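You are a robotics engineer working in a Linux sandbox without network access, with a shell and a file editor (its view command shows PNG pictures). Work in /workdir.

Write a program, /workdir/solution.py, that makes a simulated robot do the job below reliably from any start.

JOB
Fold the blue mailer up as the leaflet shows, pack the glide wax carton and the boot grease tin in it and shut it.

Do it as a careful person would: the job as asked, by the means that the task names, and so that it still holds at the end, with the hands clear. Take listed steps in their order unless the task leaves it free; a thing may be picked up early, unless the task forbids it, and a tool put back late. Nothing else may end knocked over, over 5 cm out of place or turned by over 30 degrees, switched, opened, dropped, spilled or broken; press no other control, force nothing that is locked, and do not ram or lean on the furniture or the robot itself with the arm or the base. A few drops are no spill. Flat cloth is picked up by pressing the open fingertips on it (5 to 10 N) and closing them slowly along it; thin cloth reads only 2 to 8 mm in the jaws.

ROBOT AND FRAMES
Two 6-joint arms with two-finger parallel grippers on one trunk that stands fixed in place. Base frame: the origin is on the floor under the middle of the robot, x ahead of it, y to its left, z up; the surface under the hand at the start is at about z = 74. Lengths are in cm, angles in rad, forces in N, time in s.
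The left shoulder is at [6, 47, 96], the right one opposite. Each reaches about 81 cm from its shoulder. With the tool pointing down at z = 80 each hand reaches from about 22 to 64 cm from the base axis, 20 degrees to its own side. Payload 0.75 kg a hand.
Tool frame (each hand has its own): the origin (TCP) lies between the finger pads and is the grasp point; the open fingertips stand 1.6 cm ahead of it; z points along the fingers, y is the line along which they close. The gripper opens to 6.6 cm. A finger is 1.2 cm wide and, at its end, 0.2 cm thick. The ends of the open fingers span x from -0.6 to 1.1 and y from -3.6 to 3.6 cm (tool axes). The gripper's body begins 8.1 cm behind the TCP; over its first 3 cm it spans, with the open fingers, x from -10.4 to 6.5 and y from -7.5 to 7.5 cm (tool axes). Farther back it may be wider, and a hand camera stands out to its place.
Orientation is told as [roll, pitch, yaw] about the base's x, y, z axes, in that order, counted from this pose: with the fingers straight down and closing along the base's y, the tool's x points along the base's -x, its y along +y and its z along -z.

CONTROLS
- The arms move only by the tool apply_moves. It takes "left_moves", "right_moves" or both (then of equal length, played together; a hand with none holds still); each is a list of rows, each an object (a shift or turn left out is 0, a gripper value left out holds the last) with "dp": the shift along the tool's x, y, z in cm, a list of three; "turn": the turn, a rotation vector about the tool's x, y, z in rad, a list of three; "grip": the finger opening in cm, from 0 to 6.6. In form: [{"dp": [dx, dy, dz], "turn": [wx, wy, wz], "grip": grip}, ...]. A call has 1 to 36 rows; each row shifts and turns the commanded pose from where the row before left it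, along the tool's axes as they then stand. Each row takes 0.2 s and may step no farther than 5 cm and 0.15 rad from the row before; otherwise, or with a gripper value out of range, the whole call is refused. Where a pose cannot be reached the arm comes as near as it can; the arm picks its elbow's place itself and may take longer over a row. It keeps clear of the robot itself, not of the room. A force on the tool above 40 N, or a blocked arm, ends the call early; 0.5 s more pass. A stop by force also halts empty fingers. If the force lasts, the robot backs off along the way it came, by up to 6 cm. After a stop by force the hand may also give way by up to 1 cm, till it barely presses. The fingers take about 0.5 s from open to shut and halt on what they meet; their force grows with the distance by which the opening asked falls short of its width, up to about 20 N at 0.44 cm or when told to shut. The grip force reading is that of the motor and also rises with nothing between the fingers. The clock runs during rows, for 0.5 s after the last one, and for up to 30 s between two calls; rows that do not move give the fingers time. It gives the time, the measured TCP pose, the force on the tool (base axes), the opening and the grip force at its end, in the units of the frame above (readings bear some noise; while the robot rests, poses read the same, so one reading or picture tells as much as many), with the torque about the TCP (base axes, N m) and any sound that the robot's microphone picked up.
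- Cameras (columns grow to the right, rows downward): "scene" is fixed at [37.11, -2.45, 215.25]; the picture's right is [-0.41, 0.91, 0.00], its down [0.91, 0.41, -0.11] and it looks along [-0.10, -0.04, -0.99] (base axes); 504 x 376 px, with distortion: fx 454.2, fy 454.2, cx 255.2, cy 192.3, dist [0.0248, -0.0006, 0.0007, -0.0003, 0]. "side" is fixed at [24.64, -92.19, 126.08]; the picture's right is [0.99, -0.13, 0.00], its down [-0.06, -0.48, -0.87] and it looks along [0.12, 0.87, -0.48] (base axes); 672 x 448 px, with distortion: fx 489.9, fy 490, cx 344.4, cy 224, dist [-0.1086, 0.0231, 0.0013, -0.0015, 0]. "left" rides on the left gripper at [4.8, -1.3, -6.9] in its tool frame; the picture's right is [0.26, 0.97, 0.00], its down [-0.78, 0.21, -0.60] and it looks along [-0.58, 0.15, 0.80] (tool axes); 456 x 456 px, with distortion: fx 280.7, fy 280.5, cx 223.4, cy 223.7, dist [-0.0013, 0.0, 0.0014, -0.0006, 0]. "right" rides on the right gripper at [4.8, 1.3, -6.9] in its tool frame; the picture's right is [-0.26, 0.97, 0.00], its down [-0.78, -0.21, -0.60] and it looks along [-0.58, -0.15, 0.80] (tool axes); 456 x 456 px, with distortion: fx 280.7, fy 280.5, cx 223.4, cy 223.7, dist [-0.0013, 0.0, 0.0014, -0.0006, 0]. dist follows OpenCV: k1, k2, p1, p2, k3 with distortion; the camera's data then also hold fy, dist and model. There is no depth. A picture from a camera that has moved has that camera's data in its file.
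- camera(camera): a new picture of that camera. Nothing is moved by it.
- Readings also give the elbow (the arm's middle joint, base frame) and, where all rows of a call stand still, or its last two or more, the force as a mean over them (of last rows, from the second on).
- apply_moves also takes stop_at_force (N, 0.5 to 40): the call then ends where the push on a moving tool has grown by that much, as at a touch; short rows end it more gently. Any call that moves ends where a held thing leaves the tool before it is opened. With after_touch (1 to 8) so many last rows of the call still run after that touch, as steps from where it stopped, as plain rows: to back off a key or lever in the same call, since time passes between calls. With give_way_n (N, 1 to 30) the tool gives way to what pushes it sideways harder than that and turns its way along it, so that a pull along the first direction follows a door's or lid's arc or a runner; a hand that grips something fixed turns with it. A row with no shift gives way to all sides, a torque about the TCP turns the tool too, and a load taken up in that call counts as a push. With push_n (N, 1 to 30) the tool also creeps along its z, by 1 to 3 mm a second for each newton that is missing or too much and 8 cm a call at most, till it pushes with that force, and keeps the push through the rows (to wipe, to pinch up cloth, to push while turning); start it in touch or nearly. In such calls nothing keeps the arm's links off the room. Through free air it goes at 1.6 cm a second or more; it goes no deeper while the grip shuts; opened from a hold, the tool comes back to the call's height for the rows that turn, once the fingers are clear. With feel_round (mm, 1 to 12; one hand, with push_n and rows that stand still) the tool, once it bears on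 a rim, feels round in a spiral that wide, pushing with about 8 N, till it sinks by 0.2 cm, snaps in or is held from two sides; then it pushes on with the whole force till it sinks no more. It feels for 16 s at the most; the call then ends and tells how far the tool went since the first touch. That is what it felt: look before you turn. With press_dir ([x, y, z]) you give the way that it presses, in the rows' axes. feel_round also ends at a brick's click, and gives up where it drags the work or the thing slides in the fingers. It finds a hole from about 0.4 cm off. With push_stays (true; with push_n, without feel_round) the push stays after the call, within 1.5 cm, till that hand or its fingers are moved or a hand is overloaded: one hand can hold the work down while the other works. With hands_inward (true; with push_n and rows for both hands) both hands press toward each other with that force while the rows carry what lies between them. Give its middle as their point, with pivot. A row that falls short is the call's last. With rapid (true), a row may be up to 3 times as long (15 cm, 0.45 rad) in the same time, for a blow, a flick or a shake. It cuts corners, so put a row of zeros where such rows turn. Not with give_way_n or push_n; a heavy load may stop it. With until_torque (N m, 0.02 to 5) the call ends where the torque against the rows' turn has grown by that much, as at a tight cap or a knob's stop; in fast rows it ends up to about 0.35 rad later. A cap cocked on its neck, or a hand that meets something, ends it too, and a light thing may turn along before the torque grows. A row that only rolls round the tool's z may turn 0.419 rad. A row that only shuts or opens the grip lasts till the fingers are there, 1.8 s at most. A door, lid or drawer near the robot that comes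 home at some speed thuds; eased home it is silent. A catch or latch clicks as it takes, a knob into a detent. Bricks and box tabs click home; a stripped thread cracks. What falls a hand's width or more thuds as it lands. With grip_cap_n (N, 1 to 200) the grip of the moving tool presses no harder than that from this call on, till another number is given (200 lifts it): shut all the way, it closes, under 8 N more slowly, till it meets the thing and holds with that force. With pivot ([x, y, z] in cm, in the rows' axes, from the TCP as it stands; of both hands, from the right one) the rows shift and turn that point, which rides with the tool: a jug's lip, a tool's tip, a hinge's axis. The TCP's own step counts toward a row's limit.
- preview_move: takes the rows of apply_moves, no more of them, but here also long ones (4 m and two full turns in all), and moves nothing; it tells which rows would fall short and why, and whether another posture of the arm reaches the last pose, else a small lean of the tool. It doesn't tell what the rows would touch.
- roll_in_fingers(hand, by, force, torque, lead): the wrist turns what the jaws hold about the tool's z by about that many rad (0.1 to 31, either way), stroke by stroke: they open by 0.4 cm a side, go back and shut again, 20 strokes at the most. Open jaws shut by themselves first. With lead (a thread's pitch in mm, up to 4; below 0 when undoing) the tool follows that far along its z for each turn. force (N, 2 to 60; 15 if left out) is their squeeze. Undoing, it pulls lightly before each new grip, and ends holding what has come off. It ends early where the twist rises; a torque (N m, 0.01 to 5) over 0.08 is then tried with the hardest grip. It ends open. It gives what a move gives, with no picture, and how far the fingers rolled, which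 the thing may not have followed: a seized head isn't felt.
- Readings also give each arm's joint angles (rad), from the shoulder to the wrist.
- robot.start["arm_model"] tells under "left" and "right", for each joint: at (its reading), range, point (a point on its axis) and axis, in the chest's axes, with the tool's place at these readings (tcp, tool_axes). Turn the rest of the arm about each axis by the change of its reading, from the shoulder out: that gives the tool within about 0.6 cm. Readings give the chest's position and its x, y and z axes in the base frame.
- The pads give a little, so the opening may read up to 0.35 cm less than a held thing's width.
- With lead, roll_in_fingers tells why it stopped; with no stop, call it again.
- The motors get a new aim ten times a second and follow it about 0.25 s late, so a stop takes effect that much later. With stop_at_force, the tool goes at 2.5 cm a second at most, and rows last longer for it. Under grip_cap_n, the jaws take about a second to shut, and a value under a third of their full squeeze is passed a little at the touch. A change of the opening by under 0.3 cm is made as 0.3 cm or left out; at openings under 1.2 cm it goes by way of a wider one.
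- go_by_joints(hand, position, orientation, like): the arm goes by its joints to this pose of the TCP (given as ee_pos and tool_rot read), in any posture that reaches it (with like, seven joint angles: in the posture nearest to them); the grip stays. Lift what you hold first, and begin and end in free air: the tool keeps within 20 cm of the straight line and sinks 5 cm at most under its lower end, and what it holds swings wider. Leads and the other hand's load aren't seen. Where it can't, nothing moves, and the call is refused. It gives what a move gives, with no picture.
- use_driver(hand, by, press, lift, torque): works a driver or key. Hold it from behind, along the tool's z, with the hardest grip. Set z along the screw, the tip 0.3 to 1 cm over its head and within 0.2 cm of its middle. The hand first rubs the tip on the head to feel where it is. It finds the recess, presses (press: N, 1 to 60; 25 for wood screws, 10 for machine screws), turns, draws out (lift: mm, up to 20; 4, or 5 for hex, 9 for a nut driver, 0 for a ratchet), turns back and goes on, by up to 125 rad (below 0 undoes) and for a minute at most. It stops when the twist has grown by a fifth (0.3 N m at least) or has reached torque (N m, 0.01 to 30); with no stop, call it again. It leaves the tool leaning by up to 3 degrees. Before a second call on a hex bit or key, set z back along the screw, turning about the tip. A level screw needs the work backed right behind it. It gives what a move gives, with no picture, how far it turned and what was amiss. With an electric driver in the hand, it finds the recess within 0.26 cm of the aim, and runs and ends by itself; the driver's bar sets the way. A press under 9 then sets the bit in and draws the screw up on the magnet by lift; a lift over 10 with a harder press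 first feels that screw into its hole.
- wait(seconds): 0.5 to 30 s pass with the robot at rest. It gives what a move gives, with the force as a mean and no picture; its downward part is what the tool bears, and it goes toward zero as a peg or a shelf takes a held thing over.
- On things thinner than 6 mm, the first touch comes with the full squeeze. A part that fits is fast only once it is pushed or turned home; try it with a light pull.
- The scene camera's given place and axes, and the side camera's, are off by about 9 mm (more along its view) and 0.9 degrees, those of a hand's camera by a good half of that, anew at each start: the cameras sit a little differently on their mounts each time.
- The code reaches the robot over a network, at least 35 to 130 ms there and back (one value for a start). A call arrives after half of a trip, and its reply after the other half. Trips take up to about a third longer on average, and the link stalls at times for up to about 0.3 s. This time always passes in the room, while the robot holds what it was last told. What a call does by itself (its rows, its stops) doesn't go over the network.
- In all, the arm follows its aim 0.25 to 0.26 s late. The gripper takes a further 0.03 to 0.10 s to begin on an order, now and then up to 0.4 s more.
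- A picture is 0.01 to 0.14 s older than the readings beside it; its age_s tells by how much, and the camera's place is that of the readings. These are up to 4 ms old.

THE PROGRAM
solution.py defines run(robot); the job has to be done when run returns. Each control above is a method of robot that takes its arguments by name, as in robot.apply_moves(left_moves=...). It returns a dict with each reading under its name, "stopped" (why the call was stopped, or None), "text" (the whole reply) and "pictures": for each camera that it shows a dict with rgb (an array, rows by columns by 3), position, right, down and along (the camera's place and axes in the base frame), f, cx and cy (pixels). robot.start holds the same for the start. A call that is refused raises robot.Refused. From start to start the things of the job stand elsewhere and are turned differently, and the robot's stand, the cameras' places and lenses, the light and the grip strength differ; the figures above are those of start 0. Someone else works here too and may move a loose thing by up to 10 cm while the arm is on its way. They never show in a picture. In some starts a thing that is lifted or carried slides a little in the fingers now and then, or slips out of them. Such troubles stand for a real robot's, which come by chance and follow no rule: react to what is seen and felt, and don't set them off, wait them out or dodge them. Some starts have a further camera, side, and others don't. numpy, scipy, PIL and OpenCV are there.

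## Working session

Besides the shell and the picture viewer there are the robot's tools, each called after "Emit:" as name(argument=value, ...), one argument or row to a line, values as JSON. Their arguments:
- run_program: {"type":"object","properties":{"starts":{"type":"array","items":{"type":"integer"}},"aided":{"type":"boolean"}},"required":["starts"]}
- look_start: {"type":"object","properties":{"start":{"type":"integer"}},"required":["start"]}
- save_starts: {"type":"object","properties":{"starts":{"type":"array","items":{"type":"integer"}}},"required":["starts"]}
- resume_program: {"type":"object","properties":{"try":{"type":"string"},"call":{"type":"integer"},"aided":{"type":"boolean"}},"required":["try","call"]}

Start 0 reads:
t: 0.0
left_ee_pos: [35.18, 2.38, 103.08]
left_tool_rot: [0.016, 0.011, -0.005]
left_ft_force: [-1.4, 1.4, -1.1]
left_moment: [-0.07, -0.02, -0.04]
left_opening: 6.6
left_gripper_force: 0.0
left_joint angles: [0.991, 0.784, 0.0, 0.447, 0.0, 1.93, 0.986]
left_elbow: [19.9, 25.69, 113.02]
right_ee_pos: [37.4, -37.91, 102.82]
right_tool_rot: [-0.003, 0.012, 0.0]
right_ft_force: [0.2, 0.3, 0.4]
right_moment: [0.05, 0.01, -0.02]
right_opening: 6.6
right_gripper_force: 0.0
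right_joint angles: [0.283, -0.091, 0.0, 1.784, 0.0, 1.463, 0.283]
right_elbow: [9.09, -46.07, 126.41]
chest position: [0.0, -0.02, 96.0]
chest axes: [[1.0, 0.0, 0.0], [0.0, 1.0, 0.0], [0.0, 0.0, 1.0]]
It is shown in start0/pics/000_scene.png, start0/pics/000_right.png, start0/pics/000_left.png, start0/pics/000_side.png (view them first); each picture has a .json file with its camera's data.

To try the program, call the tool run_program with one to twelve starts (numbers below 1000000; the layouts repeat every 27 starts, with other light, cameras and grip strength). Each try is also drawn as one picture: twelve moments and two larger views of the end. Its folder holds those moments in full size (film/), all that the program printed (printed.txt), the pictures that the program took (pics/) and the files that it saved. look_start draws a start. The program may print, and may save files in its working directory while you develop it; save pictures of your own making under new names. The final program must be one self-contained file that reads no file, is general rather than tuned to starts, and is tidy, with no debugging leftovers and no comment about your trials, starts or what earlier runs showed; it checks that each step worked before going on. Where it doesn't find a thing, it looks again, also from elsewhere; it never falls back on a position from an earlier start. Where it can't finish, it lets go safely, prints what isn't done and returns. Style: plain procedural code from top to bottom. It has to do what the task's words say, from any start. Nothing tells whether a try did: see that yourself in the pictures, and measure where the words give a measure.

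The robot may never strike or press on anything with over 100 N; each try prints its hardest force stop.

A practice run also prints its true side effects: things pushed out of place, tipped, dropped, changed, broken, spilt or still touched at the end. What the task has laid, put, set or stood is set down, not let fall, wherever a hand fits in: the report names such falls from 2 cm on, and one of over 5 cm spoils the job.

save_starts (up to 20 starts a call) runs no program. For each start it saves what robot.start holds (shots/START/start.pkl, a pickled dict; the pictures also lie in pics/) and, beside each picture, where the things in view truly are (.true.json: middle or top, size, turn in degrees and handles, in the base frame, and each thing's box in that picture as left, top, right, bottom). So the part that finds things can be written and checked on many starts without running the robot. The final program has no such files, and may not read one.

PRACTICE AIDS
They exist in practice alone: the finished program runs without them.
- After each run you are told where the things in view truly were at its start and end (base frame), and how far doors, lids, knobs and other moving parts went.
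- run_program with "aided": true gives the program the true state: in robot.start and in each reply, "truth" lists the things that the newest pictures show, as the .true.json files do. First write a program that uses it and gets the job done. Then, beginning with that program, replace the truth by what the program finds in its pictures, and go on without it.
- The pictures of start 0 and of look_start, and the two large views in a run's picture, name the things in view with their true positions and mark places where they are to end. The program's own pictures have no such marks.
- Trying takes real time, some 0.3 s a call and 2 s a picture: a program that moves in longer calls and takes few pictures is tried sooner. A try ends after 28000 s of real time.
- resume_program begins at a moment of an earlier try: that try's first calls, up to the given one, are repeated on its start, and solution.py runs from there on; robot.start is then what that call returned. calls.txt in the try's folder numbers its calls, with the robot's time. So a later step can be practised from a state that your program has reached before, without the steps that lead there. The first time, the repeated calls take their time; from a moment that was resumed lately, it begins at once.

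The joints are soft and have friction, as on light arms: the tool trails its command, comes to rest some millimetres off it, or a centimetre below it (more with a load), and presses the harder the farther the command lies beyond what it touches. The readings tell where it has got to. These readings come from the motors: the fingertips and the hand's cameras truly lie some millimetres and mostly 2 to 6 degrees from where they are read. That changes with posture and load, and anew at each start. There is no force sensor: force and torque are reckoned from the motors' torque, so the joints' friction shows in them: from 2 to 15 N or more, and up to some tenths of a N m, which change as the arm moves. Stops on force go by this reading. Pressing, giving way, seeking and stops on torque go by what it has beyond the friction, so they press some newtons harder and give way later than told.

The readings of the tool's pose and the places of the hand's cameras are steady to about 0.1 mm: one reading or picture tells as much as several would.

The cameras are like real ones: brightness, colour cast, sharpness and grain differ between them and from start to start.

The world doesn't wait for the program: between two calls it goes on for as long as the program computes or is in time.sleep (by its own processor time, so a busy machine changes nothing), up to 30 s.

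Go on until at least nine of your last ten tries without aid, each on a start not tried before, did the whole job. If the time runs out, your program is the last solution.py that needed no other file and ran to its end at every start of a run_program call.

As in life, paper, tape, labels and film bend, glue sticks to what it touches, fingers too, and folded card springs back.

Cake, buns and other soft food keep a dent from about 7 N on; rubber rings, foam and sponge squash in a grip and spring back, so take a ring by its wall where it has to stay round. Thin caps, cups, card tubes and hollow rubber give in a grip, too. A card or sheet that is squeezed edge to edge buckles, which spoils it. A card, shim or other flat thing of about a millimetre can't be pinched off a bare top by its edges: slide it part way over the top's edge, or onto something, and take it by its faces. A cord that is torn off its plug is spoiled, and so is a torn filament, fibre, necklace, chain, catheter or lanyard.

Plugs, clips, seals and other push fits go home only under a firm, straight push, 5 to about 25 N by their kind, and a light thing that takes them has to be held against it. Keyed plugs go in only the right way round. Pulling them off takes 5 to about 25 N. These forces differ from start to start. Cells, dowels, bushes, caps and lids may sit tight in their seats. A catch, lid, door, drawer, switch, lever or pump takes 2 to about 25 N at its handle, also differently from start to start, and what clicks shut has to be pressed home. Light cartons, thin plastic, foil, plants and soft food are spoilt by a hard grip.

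```bash
cd /workdir; ls -laR . | head -50; cat start0/pics/*.json
```

```text
.:
total 16
drwxr-xr-x  4 agent agent 4096 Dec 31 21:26 .
drwxr-xr-x 22 root  root  4096 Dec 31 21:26 ..
drwxr-xr-x  2 agent agent 4096 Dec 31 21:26 pics
drwxr-xr-x  3 agent agent 4096 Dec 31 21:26 start0

./pics:
total 8
drwxr-xr-x 2 agent agent 4096 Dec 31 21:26 .
drwxr-xr-x 4 agent agent 4096 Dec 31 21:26 ..

./start0:
total 12
drwxr-xr-x 3 agent agent 4096 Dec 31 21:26 .
drwxr-xr-x 4 agent agent 4096 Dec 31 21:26 ..
drwxr-xr-x 2 agent agent 4096 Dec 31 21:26 pics

./start0/pics:
total 1368
drwxr-xr-x 2 agent agent   4096 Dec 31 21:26 .
drwxr-xr-x 3 agent agent   4096 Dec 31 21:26 ..
-rw-r--r-- 1 agent agent    271 Jan  1  1970 000_left.json
-rw-r--r-- 1 agent agent 300389 Jan  1  1970 000_left.png
-rw-r--r-- 1 agent agent    273 Jan  1  1970 000_right.json
-rw-r--r-- 1 agent agent 302814 Jan  1  1970 000_right.png
-rw-r--r-- 1 agent agent    273 Jan  1  1970 000_scene.json
-rw-r--r-- 1 agent agent 286779 Jan  1  1970 000_scene.png
-rw-r--r-- 1 agent agent    275 Jan  1  1970 000_side.json
-rw-r--r-- 1 agent agent 478900 Jan  1  1970 000_side.png
{"position": [30.47, 1.06, 110.05], "right": [-0.2517, 0.9676, 0.0164], "down": [0.7827, 0.1936, 0.5915], "along": [0.5693, 0.1618, -0.8061], "f": 280.7, "cx": 223.4, "cy": 223.7, "fy": 280.5, "dist": [-0.0013, 0.0, 0.0014, -0.0006, 0], "model": "radial", "age_s": 0.089}{"position": [32.77, -36.6, 109.78], "right": [0.2561, 0.9667, -0.0081], "down": [0.7836, -0.2026, 0.5873], "along": [0.566, -0.1567, -0.8093], "f": 280.7, "cx": 223.4, "cy": 223.7, "fy": 280.5, "dist": [-0.0013, 0.0, 0.0014, -0.0006, 0], "model": "radial", "age_s": 0.072}{"position": [37.11, -2.45, 215.25], "right": [-0.4098, 0.9122, 0.0], "down": [0.907, 0.4075, -0.1058], "along":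 [-0.0965, -0.0434, -0.9944], "f": 454.2, "cx": 255.2, "cy": 192.3, "fy": 454.2, "dist": [0.0248, -0.0006, 0.0007, -0.0003, 0], "model": "radial", "age_s": 0.08}{"position": [24.64, -92.19, 126.08], "right": [0.9912, -0.1327, 0.0], "down": [-0.0643, -0.4803, -0.8748], "along": [0.1161, 0.867, -0.4846], "f": 489.9, "cx": 344.4, "cy": 224.0, "fy": 490.0, "dist": [-0.1086, 0.0231, 0.0013, -0.0015, 0], "model": "radial", "age_s": 0.098}
```

View /workdir/start0/pics/000_scene.png

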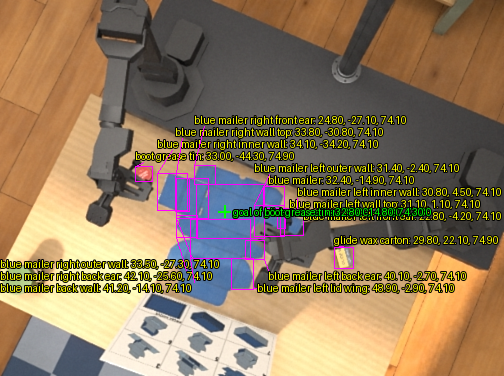

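View /workdir/start0/pics/000_right.png

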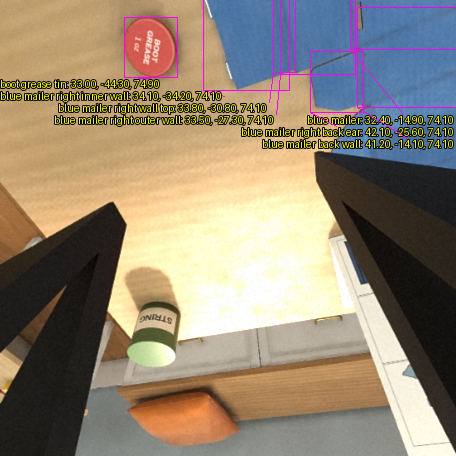

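View /workdir/start0/pics/000_left.png

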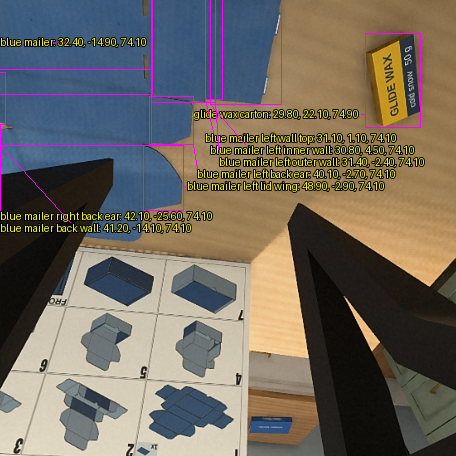

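View /workdir/start0/pics/000_side.png

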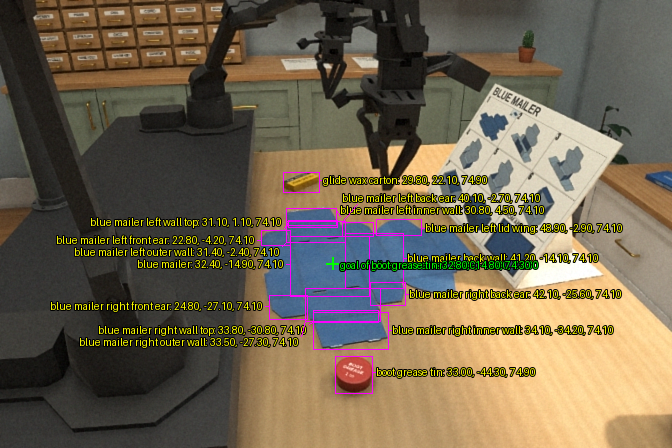

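Emit:
save_starts(
  starts=[0,1,2,3,4,5,6,7,8,9,10,11,12,13,14,15,16,17,18,19],
)

```text
shots/0: start.pkl, pics/000_scene.true.json, pics/000_right.true.json, pics/000_left.true.json, pics/000_side.true.json
shots/1: start.pkl, pics/000_scene.true.json, pics/000_right.true.json, pics/000_left.true.json, pics/000_side.true.json
shots/2: start.pkl, pics/000_scene.true.json, pics/000_right.true.json, pics/000_left.true.json, pics/000_side.true.json
shots/3: start.pkl, pics/000_scene.true.json, pics/000_right.true.json, pics/000_left.true.json, pics/000_side.true.json
shots/4: start.pkl, pics/000_scene.true.json, pics/000_right.true.json, pics/000_left.true.json, pics/000_side.true.json
shots/5: start.pkl, pics/000_scene.true.json, pics/000_right.true.json, pics/000_left.true.json, pics/000_side.true.json
shots/6: start.pkl, pics/000_scene.true.json, pics/000_right.true.json, pics/000_left.true.json, pics/000_side.true.json
shots/7: start.pkl, pics/000_scene.true.json, pics/000_right.true.json, pics/000_left.true.json, pics/000_side.true.json
shots/8: start.pkl, pics/000_scene.true.json, pics/000_right.true.json, pics/000_left.true.json, pics/000_side.true.json
shots/9: start.pkl, pics/000_scene.true.json, pics/000_right.true.json, pics/000_left.true.json, pics/000_side.true.json
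shots/10: start.pkl, pics/000_scene.true.json, pics/000_right.true.json, pics/000_left.true.json, pics/000_side.true.json
shots/11: start.pkl, pics/000_scene.true.json, pics/000_right.true.json, pics/000_left.true.json, pics/000_side.true.json
shots/12: start.pkl, pics/000_scene.true.json, pics/000_right.true.json, pics/000_left.true.json, pics/000_side.true.json
shots/13: start.pkl, pics/000_scene.true.json, pics/000_right.true.json, pics/000_left.true.json, pics/000_side.true.json
shots/14: start.pkl, pics/000_scene.true.json, pics/000_right.true.json, pics/000_left.true.json, pics/000_side.true.json
shots/15: start.pkl, pics/000_scene.true.json, pics/000_right.true.json, pics/000_left.true.json, pics/000_side.true.json
shots/16: start.pkl, pics/000_scene.true.json, pics/000_right.true.json, pics/000_left.true.json, pics/000_side.true.json
shots/17: start.pkl, pics/000_scene.true.json, pics/000_right.true.json, pics/000_left.true.json, pics/000_side.true.json
shots/18: start.pkl, pics/000_scene.true.json, pics/000_right.true.json, pics/000_left.true.json, pics/000_side.true.json
shots/19: start.pkl, pics/000_scene.true.json, pics/000_right.true.json, pics/000_left.true.json, pics/000_side.true.json
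```

Emit:
save_starts(
  starts=[20,21,22,23,24,25,26],
)

```text
shots/20: start.pkl, pics/000_scene.true.json, pics/000_right.true.json, pics/000_left.true.json, pics/000_side.true.json
shots/21: start.pkl, pics/000_scene.true.json, pics/000_right.true.json, pics/000_left.true.json, pics/000_side.true.json
shots/22: start.pkl, pics/000_scene.true.json, pics/000_right.true.json, pics/000_left.true.json, pics/000_side.true.json
shots/23: start.pkl, pics/000_scene.true.json, pics/000_right.true.json, pics/000_left.true.json, pics/000_side.true.json
shots/24: start.pkl, pics/000_scene.true.json, pics/000_right.true.json, pics/000_left.true.json, pics/000_side.true.json
shots/25: start.pkl, pics/000_scene.true.json, pics/000_right.true.json, pics/000_left.true.json, pics/000_side.true.json
shots/26: start.pkl, pics/000_scene.true.json, pics/000_right.true.json, pics/000_left.true.json, pics/000_side.true.json
```

```bash
cd /workdir; ls shots/0 shots/0/pics; python3 -c "
import pickle, json
d=pickle.load(open('shots/0/start.pkl','rb'))
for k,v in d.items():
    if k=='pictures':
        for c,p in v.items(): print(c,{kk:(vv if kk!='rgb' else vv.shape) for kk,vv in p.items()})
    else: print(k,':',v)
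"; cat shots/0/pics/000_scene.true.json; nproc; free -g; python3 -V; pip list 2>/dev/null
```

```text
shots/0:
pics
start.pkl

shots/0/pics:
000_left.json
000_left.png
000_left.true.json
000_right.json
000_right.png
000_right.true.json
000_scene.json
000_scene.png
000_scene.true.json
000_side.json
000_side.png
000_side.true.json
stopped : None
text : t: 0.0
left_ee_pos: [35.18, 2.38, 103.08]
left_tool_rot: [0.016, 0.011, -0.005]
left_ft_force: [-1.4, 1.4, -1.1]
left_moment: [-0.07, -0.02, -0.04]
left_opening: 6.6
left_gripper_force: 0.0
left_joint angles: [0.991, 0.784, 0.0, 0.447, 0.0, 1.93, 0.986]
left_elbow: [19.9, 25.69, 113.02]
right_ee_pos: [37.4, -37.91, 102.82]
right_tool_rot: [-0.003, 0.012, 0.0]
right_ft_force: [0.2, 0.3, 0.4]
right_moment: [0.05, 0.01, -0.02]
right_opening: 6.6
right_gripper_force: 0.0
right_joint angles: [0.283, -0.091, 0.0, 1.784, 0.0, 1.463, 0.283]
right_elbow: [9.09, -46.07, 126.41]
chest position: [0.0, -0.02, 96.0]
chest axes: [[1.0, 0.0, 0.0], [0.0, 1.0, 0.0], [0.0, 0.0, 1.0]]
t : 0.0
left_ee_pos : [35.18, 2.38, 103.08]
left_tool_rot : [0.016, 0.011, -0.005]
left_ft_force : [-1.4, 1.4, -1.1]
left_moment : [-0.07, -0.02, -0.04]
left_opening : 6.6
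left_gripper_force : 0.0
left_joint angles : [0.991, 0.784, 0.0, 0.447, 0.0, 1.93, 0.986]
left_elbow : [19.9, 25.69, 113.02]
right_ee_pos : [37.4, -37.91, 102.82]
right_tool_rot : [-0.003, 0.012, 0.0]
right_ft_force : [0.2, 0.3, 0.4]
right_moment : [0.05, 0.01, -0.02]
right_opening : 6.6
right_gripper_force : 0.0
right_joint angles : [0.283, -0.091, 0.0, 1.784, 0.0, 1.463, 0.283]
right_elbow : [9.09, -46.07, 126.41]
chest position : [0.0, -0.02, 96.0]
chest axes : [[1.0, 0.0, 0.0], [0.0, 1.0, 0.0], [0.0, 0.0, 1.0]]
scene {'position': array([ 37.11,  -2.45, 215.25]), 'right': array([-0.4098,  0.9122,  0.    ]), 'down': array([ 0.907 ,  0.4075, -0.1058]), 'along': array([-0.0965, -0.0434, -0.9944]), 'f': 454.2, 'cx': 255.2, 'cy': 192.3, 'fy': 454.2, 'dist': array([ 0.0248, -0.0006,  0.0007, -0.0003,  0.    ]), 'model': 'radial', 'age_s': 0.08, 'rgb': (376, 504, 3)}
right {'position': array([ 32.77, -36.6 , 109.78]), 'right': array([ 0.2561,  0.9667, -0.0081]), 'down': array([ 0.7836, -0.2026,  0.5873]), 'along': array([ 0.566 , -0.1567, -0.8093]), 'f': 280.7, 'cx': 223.4, 'cy': 223.7, 'fy': 280.5, 'dist': array([-0.0013,  0.    ,  0.0014, -0.0006,  0.    ]), 'model': 'radial', 'age_s': 0.072, 'rgb': (456, 456, 3)}
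left {'position': array([ 30.47,   1.06, 110.05]), 'right': array([-0.2517,  0.9676,  0.0164]), 'down': array([0.7827, 0.1936, 0.5915]), 'along': array([ 0.5693,  0.1618, -0.8061]), 'f': 280.7, 'cx': 223.4, 'cy': 223.7, 'fy': 280.5, 'dist': array([-0.0013,  0.    ,  0.0014, -0.0006,  0.    ]), 'model': 'radial', 'age_s': 0.089, 'rgb': (456, 456, 3)}
side {'position': array([ 24.64, -92.19, 126.08]), 'right': array([ 0.9912, -0.1327,  0.    ]), 'down': array([-0.0643, -0.4803, -0.8748]), 'along': array([ 0.1161,  0.867 , -0.4846]), 'f': 489.9, 'cx': 344.4, 'cy': 224.0, 'fy': 490.0, 'dist': array([-0.1086,  0.0231,  0.0013, -0.0015,  0.    ]), 'model': 'radial', 'age_s': 0.098, 'rgb': (448, 672, 3)}
arm_model : {'left': {'at': [0.9917, 0.78383, 0.0, 0.44663, 0.00017, 1.92964, 0.98629], 'range': [[-3.05433, 3.05433], [-1.81514, 1.22173], [0.0, 0.0], [0.03491, 3.10669], [-3.05433, 3.05433], [-1.8326, 2.19911], [-3.05433, 3.05433]], 'point': [[6.0, 47.0, -4.81], [6.0, 47.0, 0.0], [6.0, 47.0, 0.0], [19.9, 25.74, 17.04], [30.21, 9.96, 23.72], [35.37, 2.07, 27.06], [35.26, 2.24, 16.58]], 'axis': [[0.0, 0.0, -1.0], [0.837, 0.5472, 0.0], [0.0, 0.0, 0.0], [0.837, 0.5472, 0.0], [-0.5158, 0.789, -0.3338], [0.837, 0.5472, -0.0002], [0.0103, -0.0155, 0.9998]], 'slides': [False, False, False, False, False, False, False], 'tcp': [35.17, 2.38, 7.08], 'tool_axes': [[-0.9999, 0.0047, 0.0096], [0.0048, 0.9999, 0.0154], [-0.0096, 0.0155, -0.9998]]}, 'right': {'at': [0.28239, -0.09128, 0.0, 1.78338, 0.0, 1.46328, 0.28205], 'range': [[-3.05433, 3.05433], [-1.81514, 1.22173], [0.0, 0.0], [0.03491, 3.10669], [-3.05433, 3.05433], [-1.8326, 2.19911], [-3.05433, 3.05433]], 'point': [[6.0, -47.0, -4.8], [6.0, -47.0, 0.0], [6.0, -47.0, 0.0], [9.07, -46.11, 30.42], [28.13, -40.58, 28.0], [37.67, -37.81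, 26.79], [37.53, -37.85, 16.32]], 'axis': [[0.0, 0.0, 1.0], [-0.2787, 0.9604, 0.0], [0.0, 0.0, 0.0], [-0.2787, 0.9604, 0.0], [0.9533, 0.2766, -0.121], [-0.2787, 0.9604, 0.0001], [-0.0132, -0.0038, -0.9999]], 'slides': [False, False, False, False, False, False, False], 'tcp': [37.41, -37.89, 6.82], 'tool_axes': [[-0.9999, 0.0004, 0.0124], [0.0004, 1.0, -0.0038], [-0.0124, -0.0038, -0.9999]]}}
{"time_s": 0.0, "things": [{"name": "blue mailer", "centre": [32.4, -14.9, 74.1], "size": [18.6, 11.3, 0.3], "yaw": -85.0, "tilt": 0, "foot_top_z": [74.0, 74.3], "box": [196, 184, 264, 238]}, {"name": "glide wax carton", "centre": [29.8, 22.1, 74.9], "size": [8.5, 4.2, 1.8], "yaw": -142.0, "tilt": 0, "foot_top_z": [74.0, 75.8], "box": [334, 247, 353, 268]}, {"name": "blue mailer inside", "top": [32.8, -14.8, 74.3], "size": [14.2, 8.6], "yaw": -85.0}, {"name": "boot grease tin", "centre": [33.0, -44.3, 74.9], "size": [5.2, 5.2, 1.9], "yaw": -34.0, "tilt": 0, "foot_top_z": [74.0, 75.9], "box": [135, 166, 152, 181]}, {"name": "blue mailer right inner wall", "centre": [34.1, -34.2, 74.1], "handles": [[34.3, -36.5, 74.1]], "moves": "turns", "axis": [-1.0, -0.09, 0.0], "pivot": [33.8, -31.1, 74.1], "now": 0.0, "shut_open": [90.0, 0.0], "box": [157, 173, 187, 210]}, {"name": "blue mailer left wall top", "centre": [31.1, 1.1, 74.1], "moves": "turns", "axis": [1.0, 0.09, 0.0], "pivot": [31.1, 0.7, 74.1], "now": 0.0, "shut_open": [90.0, 0.0], "box": [277, 212, 285, 228]}, {"name": "blue mailer left inner wall", "centre": [30.8, 4.5, 74.1], "handles": [[30.6, 6.8, 74.1]], "moves": "turns", "axis": [1.0, 0.09, 0.0], "pivot": [31.0, 1.4, 74.1], "now": 0.0, "shut_open": [90.0, 0.0], "box": [280, 213, 303, 235]}, {"name": "blue mailer right wall top", "centre": [33.8, -30.8, 74.1], "moves": "turns",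 "axis": [-1.0, -0.09, 0.0], "pivot": [33.8, -30.4, 74.1], "now": 0.0, "shut_open": [90.0, 0.0], "box": [175, 178, 189, 211]}, {"name": "blue mailer left outer wall", "centre": [31.4, -2.4, 74.1], "moves": "turns", "axis": [1.0, 0.09, 0.0], "pivot": [31.6, -5.6, 74.1], "now": -0.0, "shut_open": [90.0, 0.0], "box": [254, 205, 284, 236]}, {"name": "blue mailer left back ear", "centre": [40.1, -2.7, 74.1], "handles": [[39.5, -0.8, 74.1]], "moves": "turns", "axis": [1.0, 0.09, 0.0], "pivot": [40.5, -5.1, 74.1], "now": 0.0, "shut_open": [90.0, 0.0], "box": [245, 240, 264, 259]}, {"name": "blue mailer right outer wall", "centre": [33.5, -27.3, 74.1], "moves": "turns", "axis": [-1.0, -0.09, 0.0], "pivot": [33.2, -24.2, 74.1], "now": -0.0, "shut_open": [90.0, 0.0], "box": [176, 178, 208, 218]}, {"name": "blue mailer right back ear", "centre": [42.1, -25.6, 74.1], "handles": [[41.8, -27.5, 74.1]], "moves": "turns", "axis": [-1.0, -0.09, 0.0], "pivot": [42.1, -23.1, 74.1], "now": 0.0, "shut_open": [90.0, 0.0], "box": [176, 215, 197, 237]}, {"name": "blue mailer left front ear", "centre": [22.8, -4.2, 74.1], "handles": [[23.0, -2.2, 74.1]], "moves": "turns", "axis": [1.0, 0.09, 0.0], "pivot": [22.8, -6.7, 74.1], "now": -0.0, "shut_open": [90.0, 0.0], "box": [263, 186, 284, 208]}, {"name": "blue mailer left lid wing", "centre": [48.9, -2.9, 74.1], "handles": [[49.9, -0.5, 74.1]], "moves": "turns", "axis": [1.0, 0.09, 0.0], "pivot": [48.9, -5.2, 74.1], "now": 0.0, "shut_open": [90.0, 0.0], "box": [231, 258, 253, 289]}, {"name": "blue mailer right front ear", "centre": [24.8, -27.1, 74.1], "handles": [[25.3, -29.0, 74.1]], "moves": "turns", "axis": [-1.0, -0.09, 0.0], "pivot": [24.4, -24.6, 74.1], "now": -0.0, "shut_open": [90.0, 0.0], "box": [194, 165, 215, 184]}, {"name": "blue mailer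 back wall", "centre": [41.2, -14.1, 74.1], "moves": "turns", "axis": [0.09, -1.0, 0.0], "pivot": [38.1, -14.4, 74.1], "now": -0.0, "shut_open": [90.0, 0.0], "box": [190, 219, 250, 258]}]}2
               total        used        free      shared  buff/cache   available
Mem:               3           0           3           0           0           3
Swap:              0           0           0
Python 3.13.15
```

```bash
cd /workdir; python3 -c "
import json,glob
for s in range(27):
    seen={}
    for f in glob.glob(f'shots/{s}/pics/*.true.json'):
        for t in json.load(open(f))['things']:
            seen[t['name']]=t
    print('---',s, len(glob.glob(f'shots/{s}/pics/*.true.json')))
    for n,t in seen.items():
        if 'moves' not in t: print('  ',n,t.get('centre',t.get('top')),t['size'],t['yaw'])
    if s<3:
      for n,t in sorted(seen.items()):
        if 'moves' in t: print('     ',n,t['centre'],t.get('handles'),t['axis'],t['pivot'],t['now'],t['shut_open'])
"
python3 -c "
import cv2,numpy as np,scipy
print(cv2.__version__,np.__version__,scipy.__version__)
import matplotlib
"; python3 -c "import mujoco"
```

```text
--- 0 4
   blue mailer [32.4, -14.9, 74.1] [18.6, 11.3, 0.3] -85.0
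   glide wax carton [29.8, 22.1, 74.9] [8.5, 4.2, 1.8] -142.0
   blue mailer inside [32.8, -14.8, 74.3] [14.2, 8.6] -85.0
   boot grease tin [33.0, -44.3, 74.9] [5.2, 5.2, 1.9] -34.0
      blue mailer back wall [41.2, -14.1, 74.1] None [0.09, -1.0, 0.0] [38.1, -14.4, 74.1] -0.0 [90.0, 0.0]
      blue mailer left back ear [40.1, -2.7, 74.1] [[39.5, -0.8, 74.1]] [1.0, 0.09, 0.0] [40.5, -5.1, 74.1] 0.0 [90.0, 0.0]
      blue mailer left front ear [22.8, -4.2, 74.1] [[23.0, -2.2, 74.1]] [1.0, 0.09, 0.0] [22.8, -6.7, 74.1] -0.0 [90.0, 0.0]
      blue mailer left inner wall [30.8, 4.5, 74.1] [[30.6, 6.8, 74.1]] [1.0, 0.09, 0.0] [31.0, 1.4, 74.1] 0.0 [90.0, 0.0]
      blue mailer left lid wing [48.9, -2.9, 74.1] [[49.9, -0.5, 74.1]] [1.0, 0.09, 0.0] [48.9, -5.2, 74.1] 0.0 [90.0, 0.0]
      blue mailer left outer wall [31.4, -2.4, 74.1] None [1.0, 0.09, 0.0] [31.6, -5.6, 74.1] -0.0 [90.0, 0.0]
      blue mailer left wall top [31.1, 1.1, 74.1] None [1.0, 0.09, 0.0] [31.1, 0.7, 74.1] 0.0 [90.0, 0.0]
      blue mailer right back ear [42.1, -25.6, 74.1] [[41.8, -27.5, 74.1]] [-1.0, -0.09, 0.0] [42.1, -23.1, 74.1] 0.0 [90.0, 0.0]
      blue mailer right front ear [24.8, -27.1, 74.1] [[25.3, -29.0, 74.1]] [-1.0, -0.09, 0.0] [24.4, -24.6, 74.1] -0.0 [90.0, 0.0]
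      blue mailer right inner wall [34.1, -34.2, 74.1] [[34.3, -36.5, 74.1]] [-1.0, -0.09, 0.0] [33.8, -31.1, 74.1] 0.0 [90.0, 0.0]
      blue mailer right outer wall [33.5, -27.3, 74.1] None [-1.0, -0.09, 0.0] [33.2, -24.2, 74.1] -0.0 [90.0, 0.0]
      blue mailer right wall top [33.8, -30.8, 74.1] None [-1.0, -0.09, 0.0] [33.8, -30.4, 74.1] 0.0 [90.0, 0.0]
--- 1 4
   blue mailer [28.4, 2.2, 74.1] [18.6, 11.3, 0.3] -80.0
   glide wax carton [54.6, 26.4, 74.9] [8.5, 4.2, 1.8] 37.0
   blue mailer inside [28.8, 2.3, 74.3] [14.2, 8.6] -80.0
   boot grease tin [40.0, -29.0, 74.9] [5.2, 5.2, 1.9] -120.0
      blue mailer back wall [37.1, 3.6, 74.1] None [0.17, -0.99, 0.0] [34.0, 3.1, 74.1] -0.0 [90.0, 0.0]
      blue mailer left back ear [35.1, 15.0, 74.1] [[34.4, 16.8, 74.1]] [0.99, 0.17, 0.0] [35.7, 12.5, 74.1] 0.0 [90.0, 0.0]
      blue mailer left inner wall [25.2, 21.3, 74.1] [[24.8, 23.6, 74.1]] [0.99, 0.17, 0.0] [25.7, 18.3, 74.1] 0.0 [90.0, 0.0]
      blue mailer left lid wing [43.9, 15.5, 74.1] [[44.7, 17.9, 74.1]] [0.99, 0.17, 0.0] [44.1, 13.1, 74.1] 0.0 [90.0, 0.0]
      blue mailer left outer wall [26.3, 14.5, 74.1] None [0.99, 0.17, 0.0] [26.9, 11.4, 74.1] -0.0 [90.0, 0.0]
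      blue mailer left wall top [25.8, 18.0, 74.1] None [0.99, 0.17, 0.0] [25.8, 17.6, 74.1] 0.0 [90.0, 0.0]
      blue mailer lid [45.6, 5.1, 74.1] None [0.17, -0.99, 0.0] [40.2, 4.2, 74.1] -0.0 [90.0, 0.0]
      blue mailer right back ear [38.9, -7.7, 74.1] [[38.8, -9.7, 74.1]] [-0.99, -0.17, 0.0] [38.7, -5.2, 74.1] 0.0 [90.0, 0.0]
      blue mailer right front ear [21.8, -10.6, 74.1] [[22.5, -12.4, 74.1]] [-0.99, -0.17, 0.0] [21.2, -8.1, 74.1] -0.0 [90.0, 0.0]
      blue mailer right inner wall [31.6, -17.0, 74.1] [[32.0, -19.3, 74.1]] [-0.99, -0.17, 0.0] [31.1, -13.9, 74.1] 0.0 [90.0, 0.0]
      blue mailer right outer wall [30.5, -10.1, 74.1] None [-0.99, -0.17, 0.0] [30.0, -7.0, 74.1] -0.0 [90.0, 0.0]
      blue mailer right wall top [31.1, -13.6, 74.1] None [-0.99, -0.17, 0.0] [31.0, -13.2, 74.1] 0.0 [90.0, 0.0]
--- 2 4
   blue mailer [34.1, 10.9, 74.1] [18.6, 11.3, 0.3] -52.0
   glide wax carton [34.7, 43.2, 74.9] [8.5, 4.2, 1.8] 89.0
   blue mailer inside [34.4, 11.2, 74.3] [14.2, 8.6] -52.0
   boot grease tin [52.0, -23.3, 74.9] [5.2, 5.2, 1.9] -71.0
      blue mailer back wall [41.0, 16.4, 74.1] None [0.62, -0.78, 0.0] [38.5, 14.5, 74.1] -0.0 [90.0, 0.0]
      blue mailer front wall [27.2, 5.5, 74.1] None [-0.62, 0.78, 0.0] [29.7, 7.4, 74.1] 0.0 [90.0, 0.0]
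      blue mailer left back ear [33.8, 25.3, 74.1] [[32.2, 26.6, 74.1]] [0.78, 0.62, 0.0] [35.5, 23.5, 74.1] 0.0 [90.0, 0.0]
      blue mailer left lid wing [41.3, 30.0, 74.1] [[40.7, 32.5, 74.1]] [0.78, 0.62, 0.0] [42.5, 28.1, 74.1] 0.0 [90.0, 0.0]
      blue mailer left outer wall [26.3, 20.7, 74.1] None [0.78, 0.62, 0.0] [28.3, 18.3, 74.1] -0.0 [90.0, 0.0]
      blue mailer left wall top [24.2, 23.5, 74.1] None [0.78, 0.62, 0.0] [24.4, 23.2, 74.1] 0.0 [90.0, 0.0]
      blue mailer lid [47.8, 21.8, 74.1] None [0.62, -0.78, 0.0] [43.5, 18.4, 74.1] -0.0 [90.0, 0.0]
      blue mailer right front ear [34.5, -3.5, 74.1] [[36.0, -4.7, 74.1]] [-0.78, -0.62, 0.0] [32.7, -1.6, 74.1] -0.0 [90.0, 0.0]
      blue mailer right inner wall [46.2, -4.3, 74.1] [[47.6, -6.1, 74.1]] [-0.78, -0.62, 0.0] [44.2, -1.8, 74.1] 0.0 [90.0, 0.0]
      blue mailer right outer wall [41.9, 1.1, 74.1] None [-0.78, -0.62, 0.0] [39.9, 3.6, 74.1] -0.0 [90.0, 0.0]
      blue mailer right wall top [44.0, -1.6, 74.1] None [-0.78, -0.62, 0.0] [43.8, -1.3, 74.1] 0.0 [90.0, 0.0]
      blue mailer tuck flap [54.3, 26.9, 74.1] [[55.8, 28.2, 74.1]] [0.62, -0.78, 0.0] [52.1, 25.2, 74.1] -0.0 [90.0, 0.0]
--- 3 4
   blue mailer [28.6, -3.8, 74.1] [18.6, 11.3, 0.3] -98.0
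   glide wax carton [33.1, 29.9, 74.9] [8.5, 4.2, 1.8] -64.0
   blue mailer inside [29.0, -3.8, 74.3] [14.2, 8.6] -98.0
   boot grease tin [48.2, -31.7, 74.9] [5.2, 5.2, 1.9] -142.0
--- 4 4
   blue mailer [28.8, -8.7, 74.1] [18.6, 11.3, 0.3] -66.0
   glide wax carton [42.4, 24.0, 74.9] [8.5, 4.2, 1.8] 115.0
   blue mailer inside [29.2, -8.5, 74.3] [14.2, 8.6] -66.0
   boot grease tin [39.6, -47.5, 74.9] [5.2, 5.2, 1.9] 108.0
--- 5 4
   blue mailer [34.7, -2.7, 74.1] [18.6, 11.3, 0.3] -87.0
   glide wax carton [32.6, 30.7, 74.9] [8.5, 4.2, 1.8] 160.0
   blue mailer inside [35.1, -2.7, 74.3] [14.2, 8.6] -87.0
   boot grease tin [45.3, -34.6, 74.9] [5.2, 5.2, 1.9] 22.0
--- 6 4
   blue mailer [28.4, -14.1, 74.1] [18.6, 11.3, 0.3] -60.0
   glide wax carton [57.3, 23.0, 74.9] [8.5, 4.2, 1.8] 116.0
   blue mailer inside [28.8, -13.9, 74.3] [14.2, 8.6] -60.0
   boot grease tin [37.0, -44.0, 74.9] [5.2, 5.2, 1.9] 176.0
--- 7 4
   blue mailer [28.9, -1.3, 74.1] [18.6, 11.3, 0.3] -107.0
   glide wax carton [33.5, 30.8, 74.9] [8.5, 4.2, 1.8] 96.0
   blue mailer inside [29.3, -1.4, 74.3] [14.2, 8.6] -107.0
   boot grease tin [42.6, -38.5, 74.9] [5.2, 5.2, 1.9] -160.0
--- 8 4
   blue mailer [33.9, -4.4, 74.1] [18.6, 11.3, 0.3] -108.0
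   glide wax carton [35.9, 27.5, 74.9] [8.5, 4.2, 1.8] 83.0
   blue mailer inside [34.3, -4.5, 74.3] [14.2, 8.6] -108.0
   boot grease tin [43.9, -29.7, 74.9] [5.2, 5.2, 1.9] -32.0
--- 9 4
   blue mailer [23.1, -10.3, 74.1] [18.6, 11.3, 0.3] -99.0
   glide wax carton [34.5, 23.0, 74.9] [8.5, 4.2, 1.8] -93.0
   blue mailer inside [23.5, -10.4, 74.3] [14.2, 8.6] -99.0
   boot grease tin [34.9, -40.9, 74.9] [5.2, 5.2, 1.9] -36.0
--- 10 4
   blue mailer [34.5, -5.7, 74.1] [18.6, 11.3, 0.3] -129.0
   glide wax carton [37.7, 24.1, 74.9] [8.5, 4.2, 1.8] -14.0
   blue mailer inside [34.8, -6.0, 74.3] [14.2, 8.6] -129.0
   boot grease tin [42.3, -40.3, 74.9] [5.2, 5.2, 1.9] 41.0
--- 11 4
   blue mailer [27.5, -2.4, 74.1] [18.6, 11.3, 0.3] -117.0
   glide wax carton [32.0, 27.8, 74.9] [8.5, 4.2, 1.8] 71.0
   blue mailer inside [27.8, -2.6, 74.3] [14.2, 8.6] -117.0
   boot grease tin [42.1, -40.5, 74.9] [5.2, 5.2, 1.9] -16.0
--- 12 4
   blue mailer [30.7, -8.0, 74.1] [18.6, 11.3, 0.3] -117.0
   glide wax carton [30.5, 21.4, 74.9] [8.5, 4.2, 1.8] -139.0
   blue mailer inside [31.0, -8.1, 74.3] [14.2, 8.6] -117.0
   boot grease tin [46.2, -36.8, 74.9] [5.2, 5.2, 1.9] -147.0
--- 13 4
   blue mailer [36.8, 0.3, 74.1] [18.6, 11.3, 0.3] -91.0
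   glide wax carton [48.6, 25.7, 74.9] [8.5, 4.2, 1.8] -35.0
   blue mailer inside [37.2, 0.2, 74.3] [14.2, 8.6] -91.0
   boot grease tin [44.0, -35.3, 74.9] [5.2, 5.2, 1.9] -97.0
--- 14 4
   blue mailer [34.6, 7.0, 74.1] [18.6, 11.3, 0.3] -116.0
   glide wax carton [40.1, 37.9, 74.9] [8.5, 4.2, 1.8] -143.0
   blue mailer inside [34.9, 6.8, 74.3] [14.2, 8.6] -116.0
   boot grease tin [48.3, -30.7, 74.9] [5.2, 5.2, 1.9] -52.0
--- 15 4
   blue mailer [23.9, -11.8, 74.1] [18.6, 11.3, 0.3] -87.0
   glide wax carton [37.9, 14.7, 74.9] [8.5, 4.2, 1.8] 82.0
   blue mailer inside [24.3, -11.8, 74.3] [14.2, 8.6] -87.0
   boot grease tin [36.0, -32.2, 74.9] [5.2, 5.2, 1.9] 59.0
--- 16 4
   blue mailer [34.5, -8.1, 74.1] [18.6, 11.3, 0.3] -114.0
   glide wax carton [31.6, 20.6, 74.9] [8.5, 4.2, 1.8] 148.0
   blue mailer inside [34.8, -8.3, 74.3] [14.2, 8.6] -114.0
   boot grease tin [30.5, -40.8, 74.9] [5.2, 5.2, 1.9] 110.0
--- 17 4
   blue mailer [32.4, -7.9, 74.1] [18.6, 11.3, 0.3] -86.0
   glide wax carton [40.5, 38.9, 74.9] [8.5, 4.2, 1.8] 82.0
   blue mailer inside [32.8, -7.9, 74.3] [14.2, 8.6] -86.0
   boot grease tin [29.6, -38.1, 74.9] [5.2, 5.2, 1.9] 33.0
--- 18 4
   blue mailer [30.6, 2.2, 74.1] [18.6, 11.3, 0.3] -129.0
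   glide wax carton [27.4, 43.1, 74.9] [8.5, 4.2, 1.8] 94.0
   blue mailer inside [30.9, 2.0, 74.3] [14.2, 8.6] -129.0
   boot grease tin [49.5, -26.9, 74.9] [5.2, 5.2, 1.9] 142.0
--- 19 4
   blue mailer [32.5, 4.2, 74.1] [18.6, 11.3, 0.3] -120.0
   glide wax carton [40.9, 38.0, 74.9] [8.5, 4.2, 1.8] 163.0
   blue mailer inside [32.8, 4.0, 74.3] [14.2, 8.6] -120.0
   boot grease tin [29.7, -31.4, 74.9] [5.2, 5.2, 1.9] -167.0
--- 20 4
   blue mailer [31.9, -2.7, 74.1] [18.6, 11.3, 0.3] -113.0
   glide wax carton [40.5, 44.0, 74.9] [8.5, 4.2, 1.8] -34.0
   blue mailer inside [32.2, -2.8, 74.3] [14.2, 8.6] -113.0
   boot grease tin [35.4, -28.5, 74.9] [5.2, 5.2, 1.9] -121.0
--- 21 4
   blue mailer [27.2, -6.3, 74.1] [18.6, 11.3, 0.3] -84.0
   glide wax carton [32.6, 25.2, 74.9] [8.5, 4.2, 1.8] 173.0
   blue mailer inside [27.6, -6.3, 74.3] [14.2, 8.6] -84.0
   boot grease tin [44.9, -51.9, 74.9] [5.2, 5.2, 1.9] 180.0
--- 22 4
   blue mailer [34.1, -3.1, 74.1] [18.6, 11.3, 0.3] -77.0
   glide wax carton [36.3, 30.1, 74.9] [8.5, 4.2, 1.8] 115.0
   blue mailer inside [34.5, -3.0, 74.3] [14.2, 8.6] -77.0
   boot grease tin [28.5, -32.1, 74.9] [5.2, 5.2, 1.9] 161.0
--- 23 4
   blue mailer [28.0, -7.3, 74.1] [18.6, 11.3, 0.3] -96.0
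   glide wax carton [36.5, 24.9, 74.9] [8.5, 4.2, 1.8] 140.0
   blue mailer inside [28.4, -7.3, 74.3] [14.2, 8.6] -96.0
   boot grease tin [31.6, -35.9, 74.9] [5.2, 5.2, 1.9] -38.0
--- 24 4
   blue mailer [23.2, 1.2, 74.1] [18.6, 11.3, 0.3] -92.0
   glide wax carton [41.8, 29.1, 74.9] [8.5, 4.2, 1.8] 110.0
   blue mailer inside [23.6, 1.2, 74.3] [14.2, 8.6] -92.0
   boot grease tin [46.5, -15.4, 74.9] [5.2, 5.2, 1.9] 71.0
--- 25 4
   blue mailer [22.3, -3.2, 74.1] [18.6, 11.3, 0.3] -86.0
   glide wax carton [33.2, 25.3, 74.9] [8.5, 4.2, 1.8] 154.0
   blue mailer inside [22.7, -3.2, 74.3] [14.2, 8.6] -86.0
   boot grease tin [31.9, -40.8, 74.9] [5.2, 5.2, 1.9] 40.0
--- 26 4
   blue mailer [34.9, -2.9, 74.1] [18.6, 11.3, 0.3] -92.0
   glide wax carton [53.9, 16.7, 74.9] [8.5, 4.2, 1.8] -14.0
   blue mailer inside [35.3, -2.9, 74.3] [14.2, 8.6] -92.0
   boot grease tin [40.4, -35.0, 74.9] [5.2, 5.2, 1.9] 9.0
4.12.0 2.3.5 1.16.1Traceback (most recent call last):
  File "<string>", line 4, in <module>
    import matplotlib
ModuleNotFoundError: No module named 'matplotlib'
```

```bash
cd /workdir; mkdir -p v; python3 -c "
import cv2,numpy as np
ims=[cv2.imread(f'shots/{s}/pics/000_scene.png') for s in range(12)]
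print([i.shape for i in ims])
ims=[cv2.resize(i,(504,376)) for i in ims]
cv2.imwrite('v/a.png',np.vstack([np.hstack(ims[i*3:i*3+3]) for i in range(4)]))
i=cv2.imread('shots/0/pics/000_side.png')
cv2.imwrite('v/b.png',cv2.resize(i,None,fx=2.5,fy=2.5,interpolation=cv2.INTER_CUBIC))
i=cv2.imread('shots/0/pics/000_left.png')
cv2.imwrite('v/c.png',cv2.resize(i[::-1,::-1],None,fx=3,fy=3,interpolation=cv2.INTER_CUBIC))
"
```

```text
[(376, 504, 3), (376, 504, 3), (376, 504, 3), (376, 504, 3), (376, 504, 3), (376, 504, 3), (376, 504, 3), (376, 504, 3), (376, 504, 3), (376, 504, 3), (376, 504, 3), (376, 504, 3)]
```

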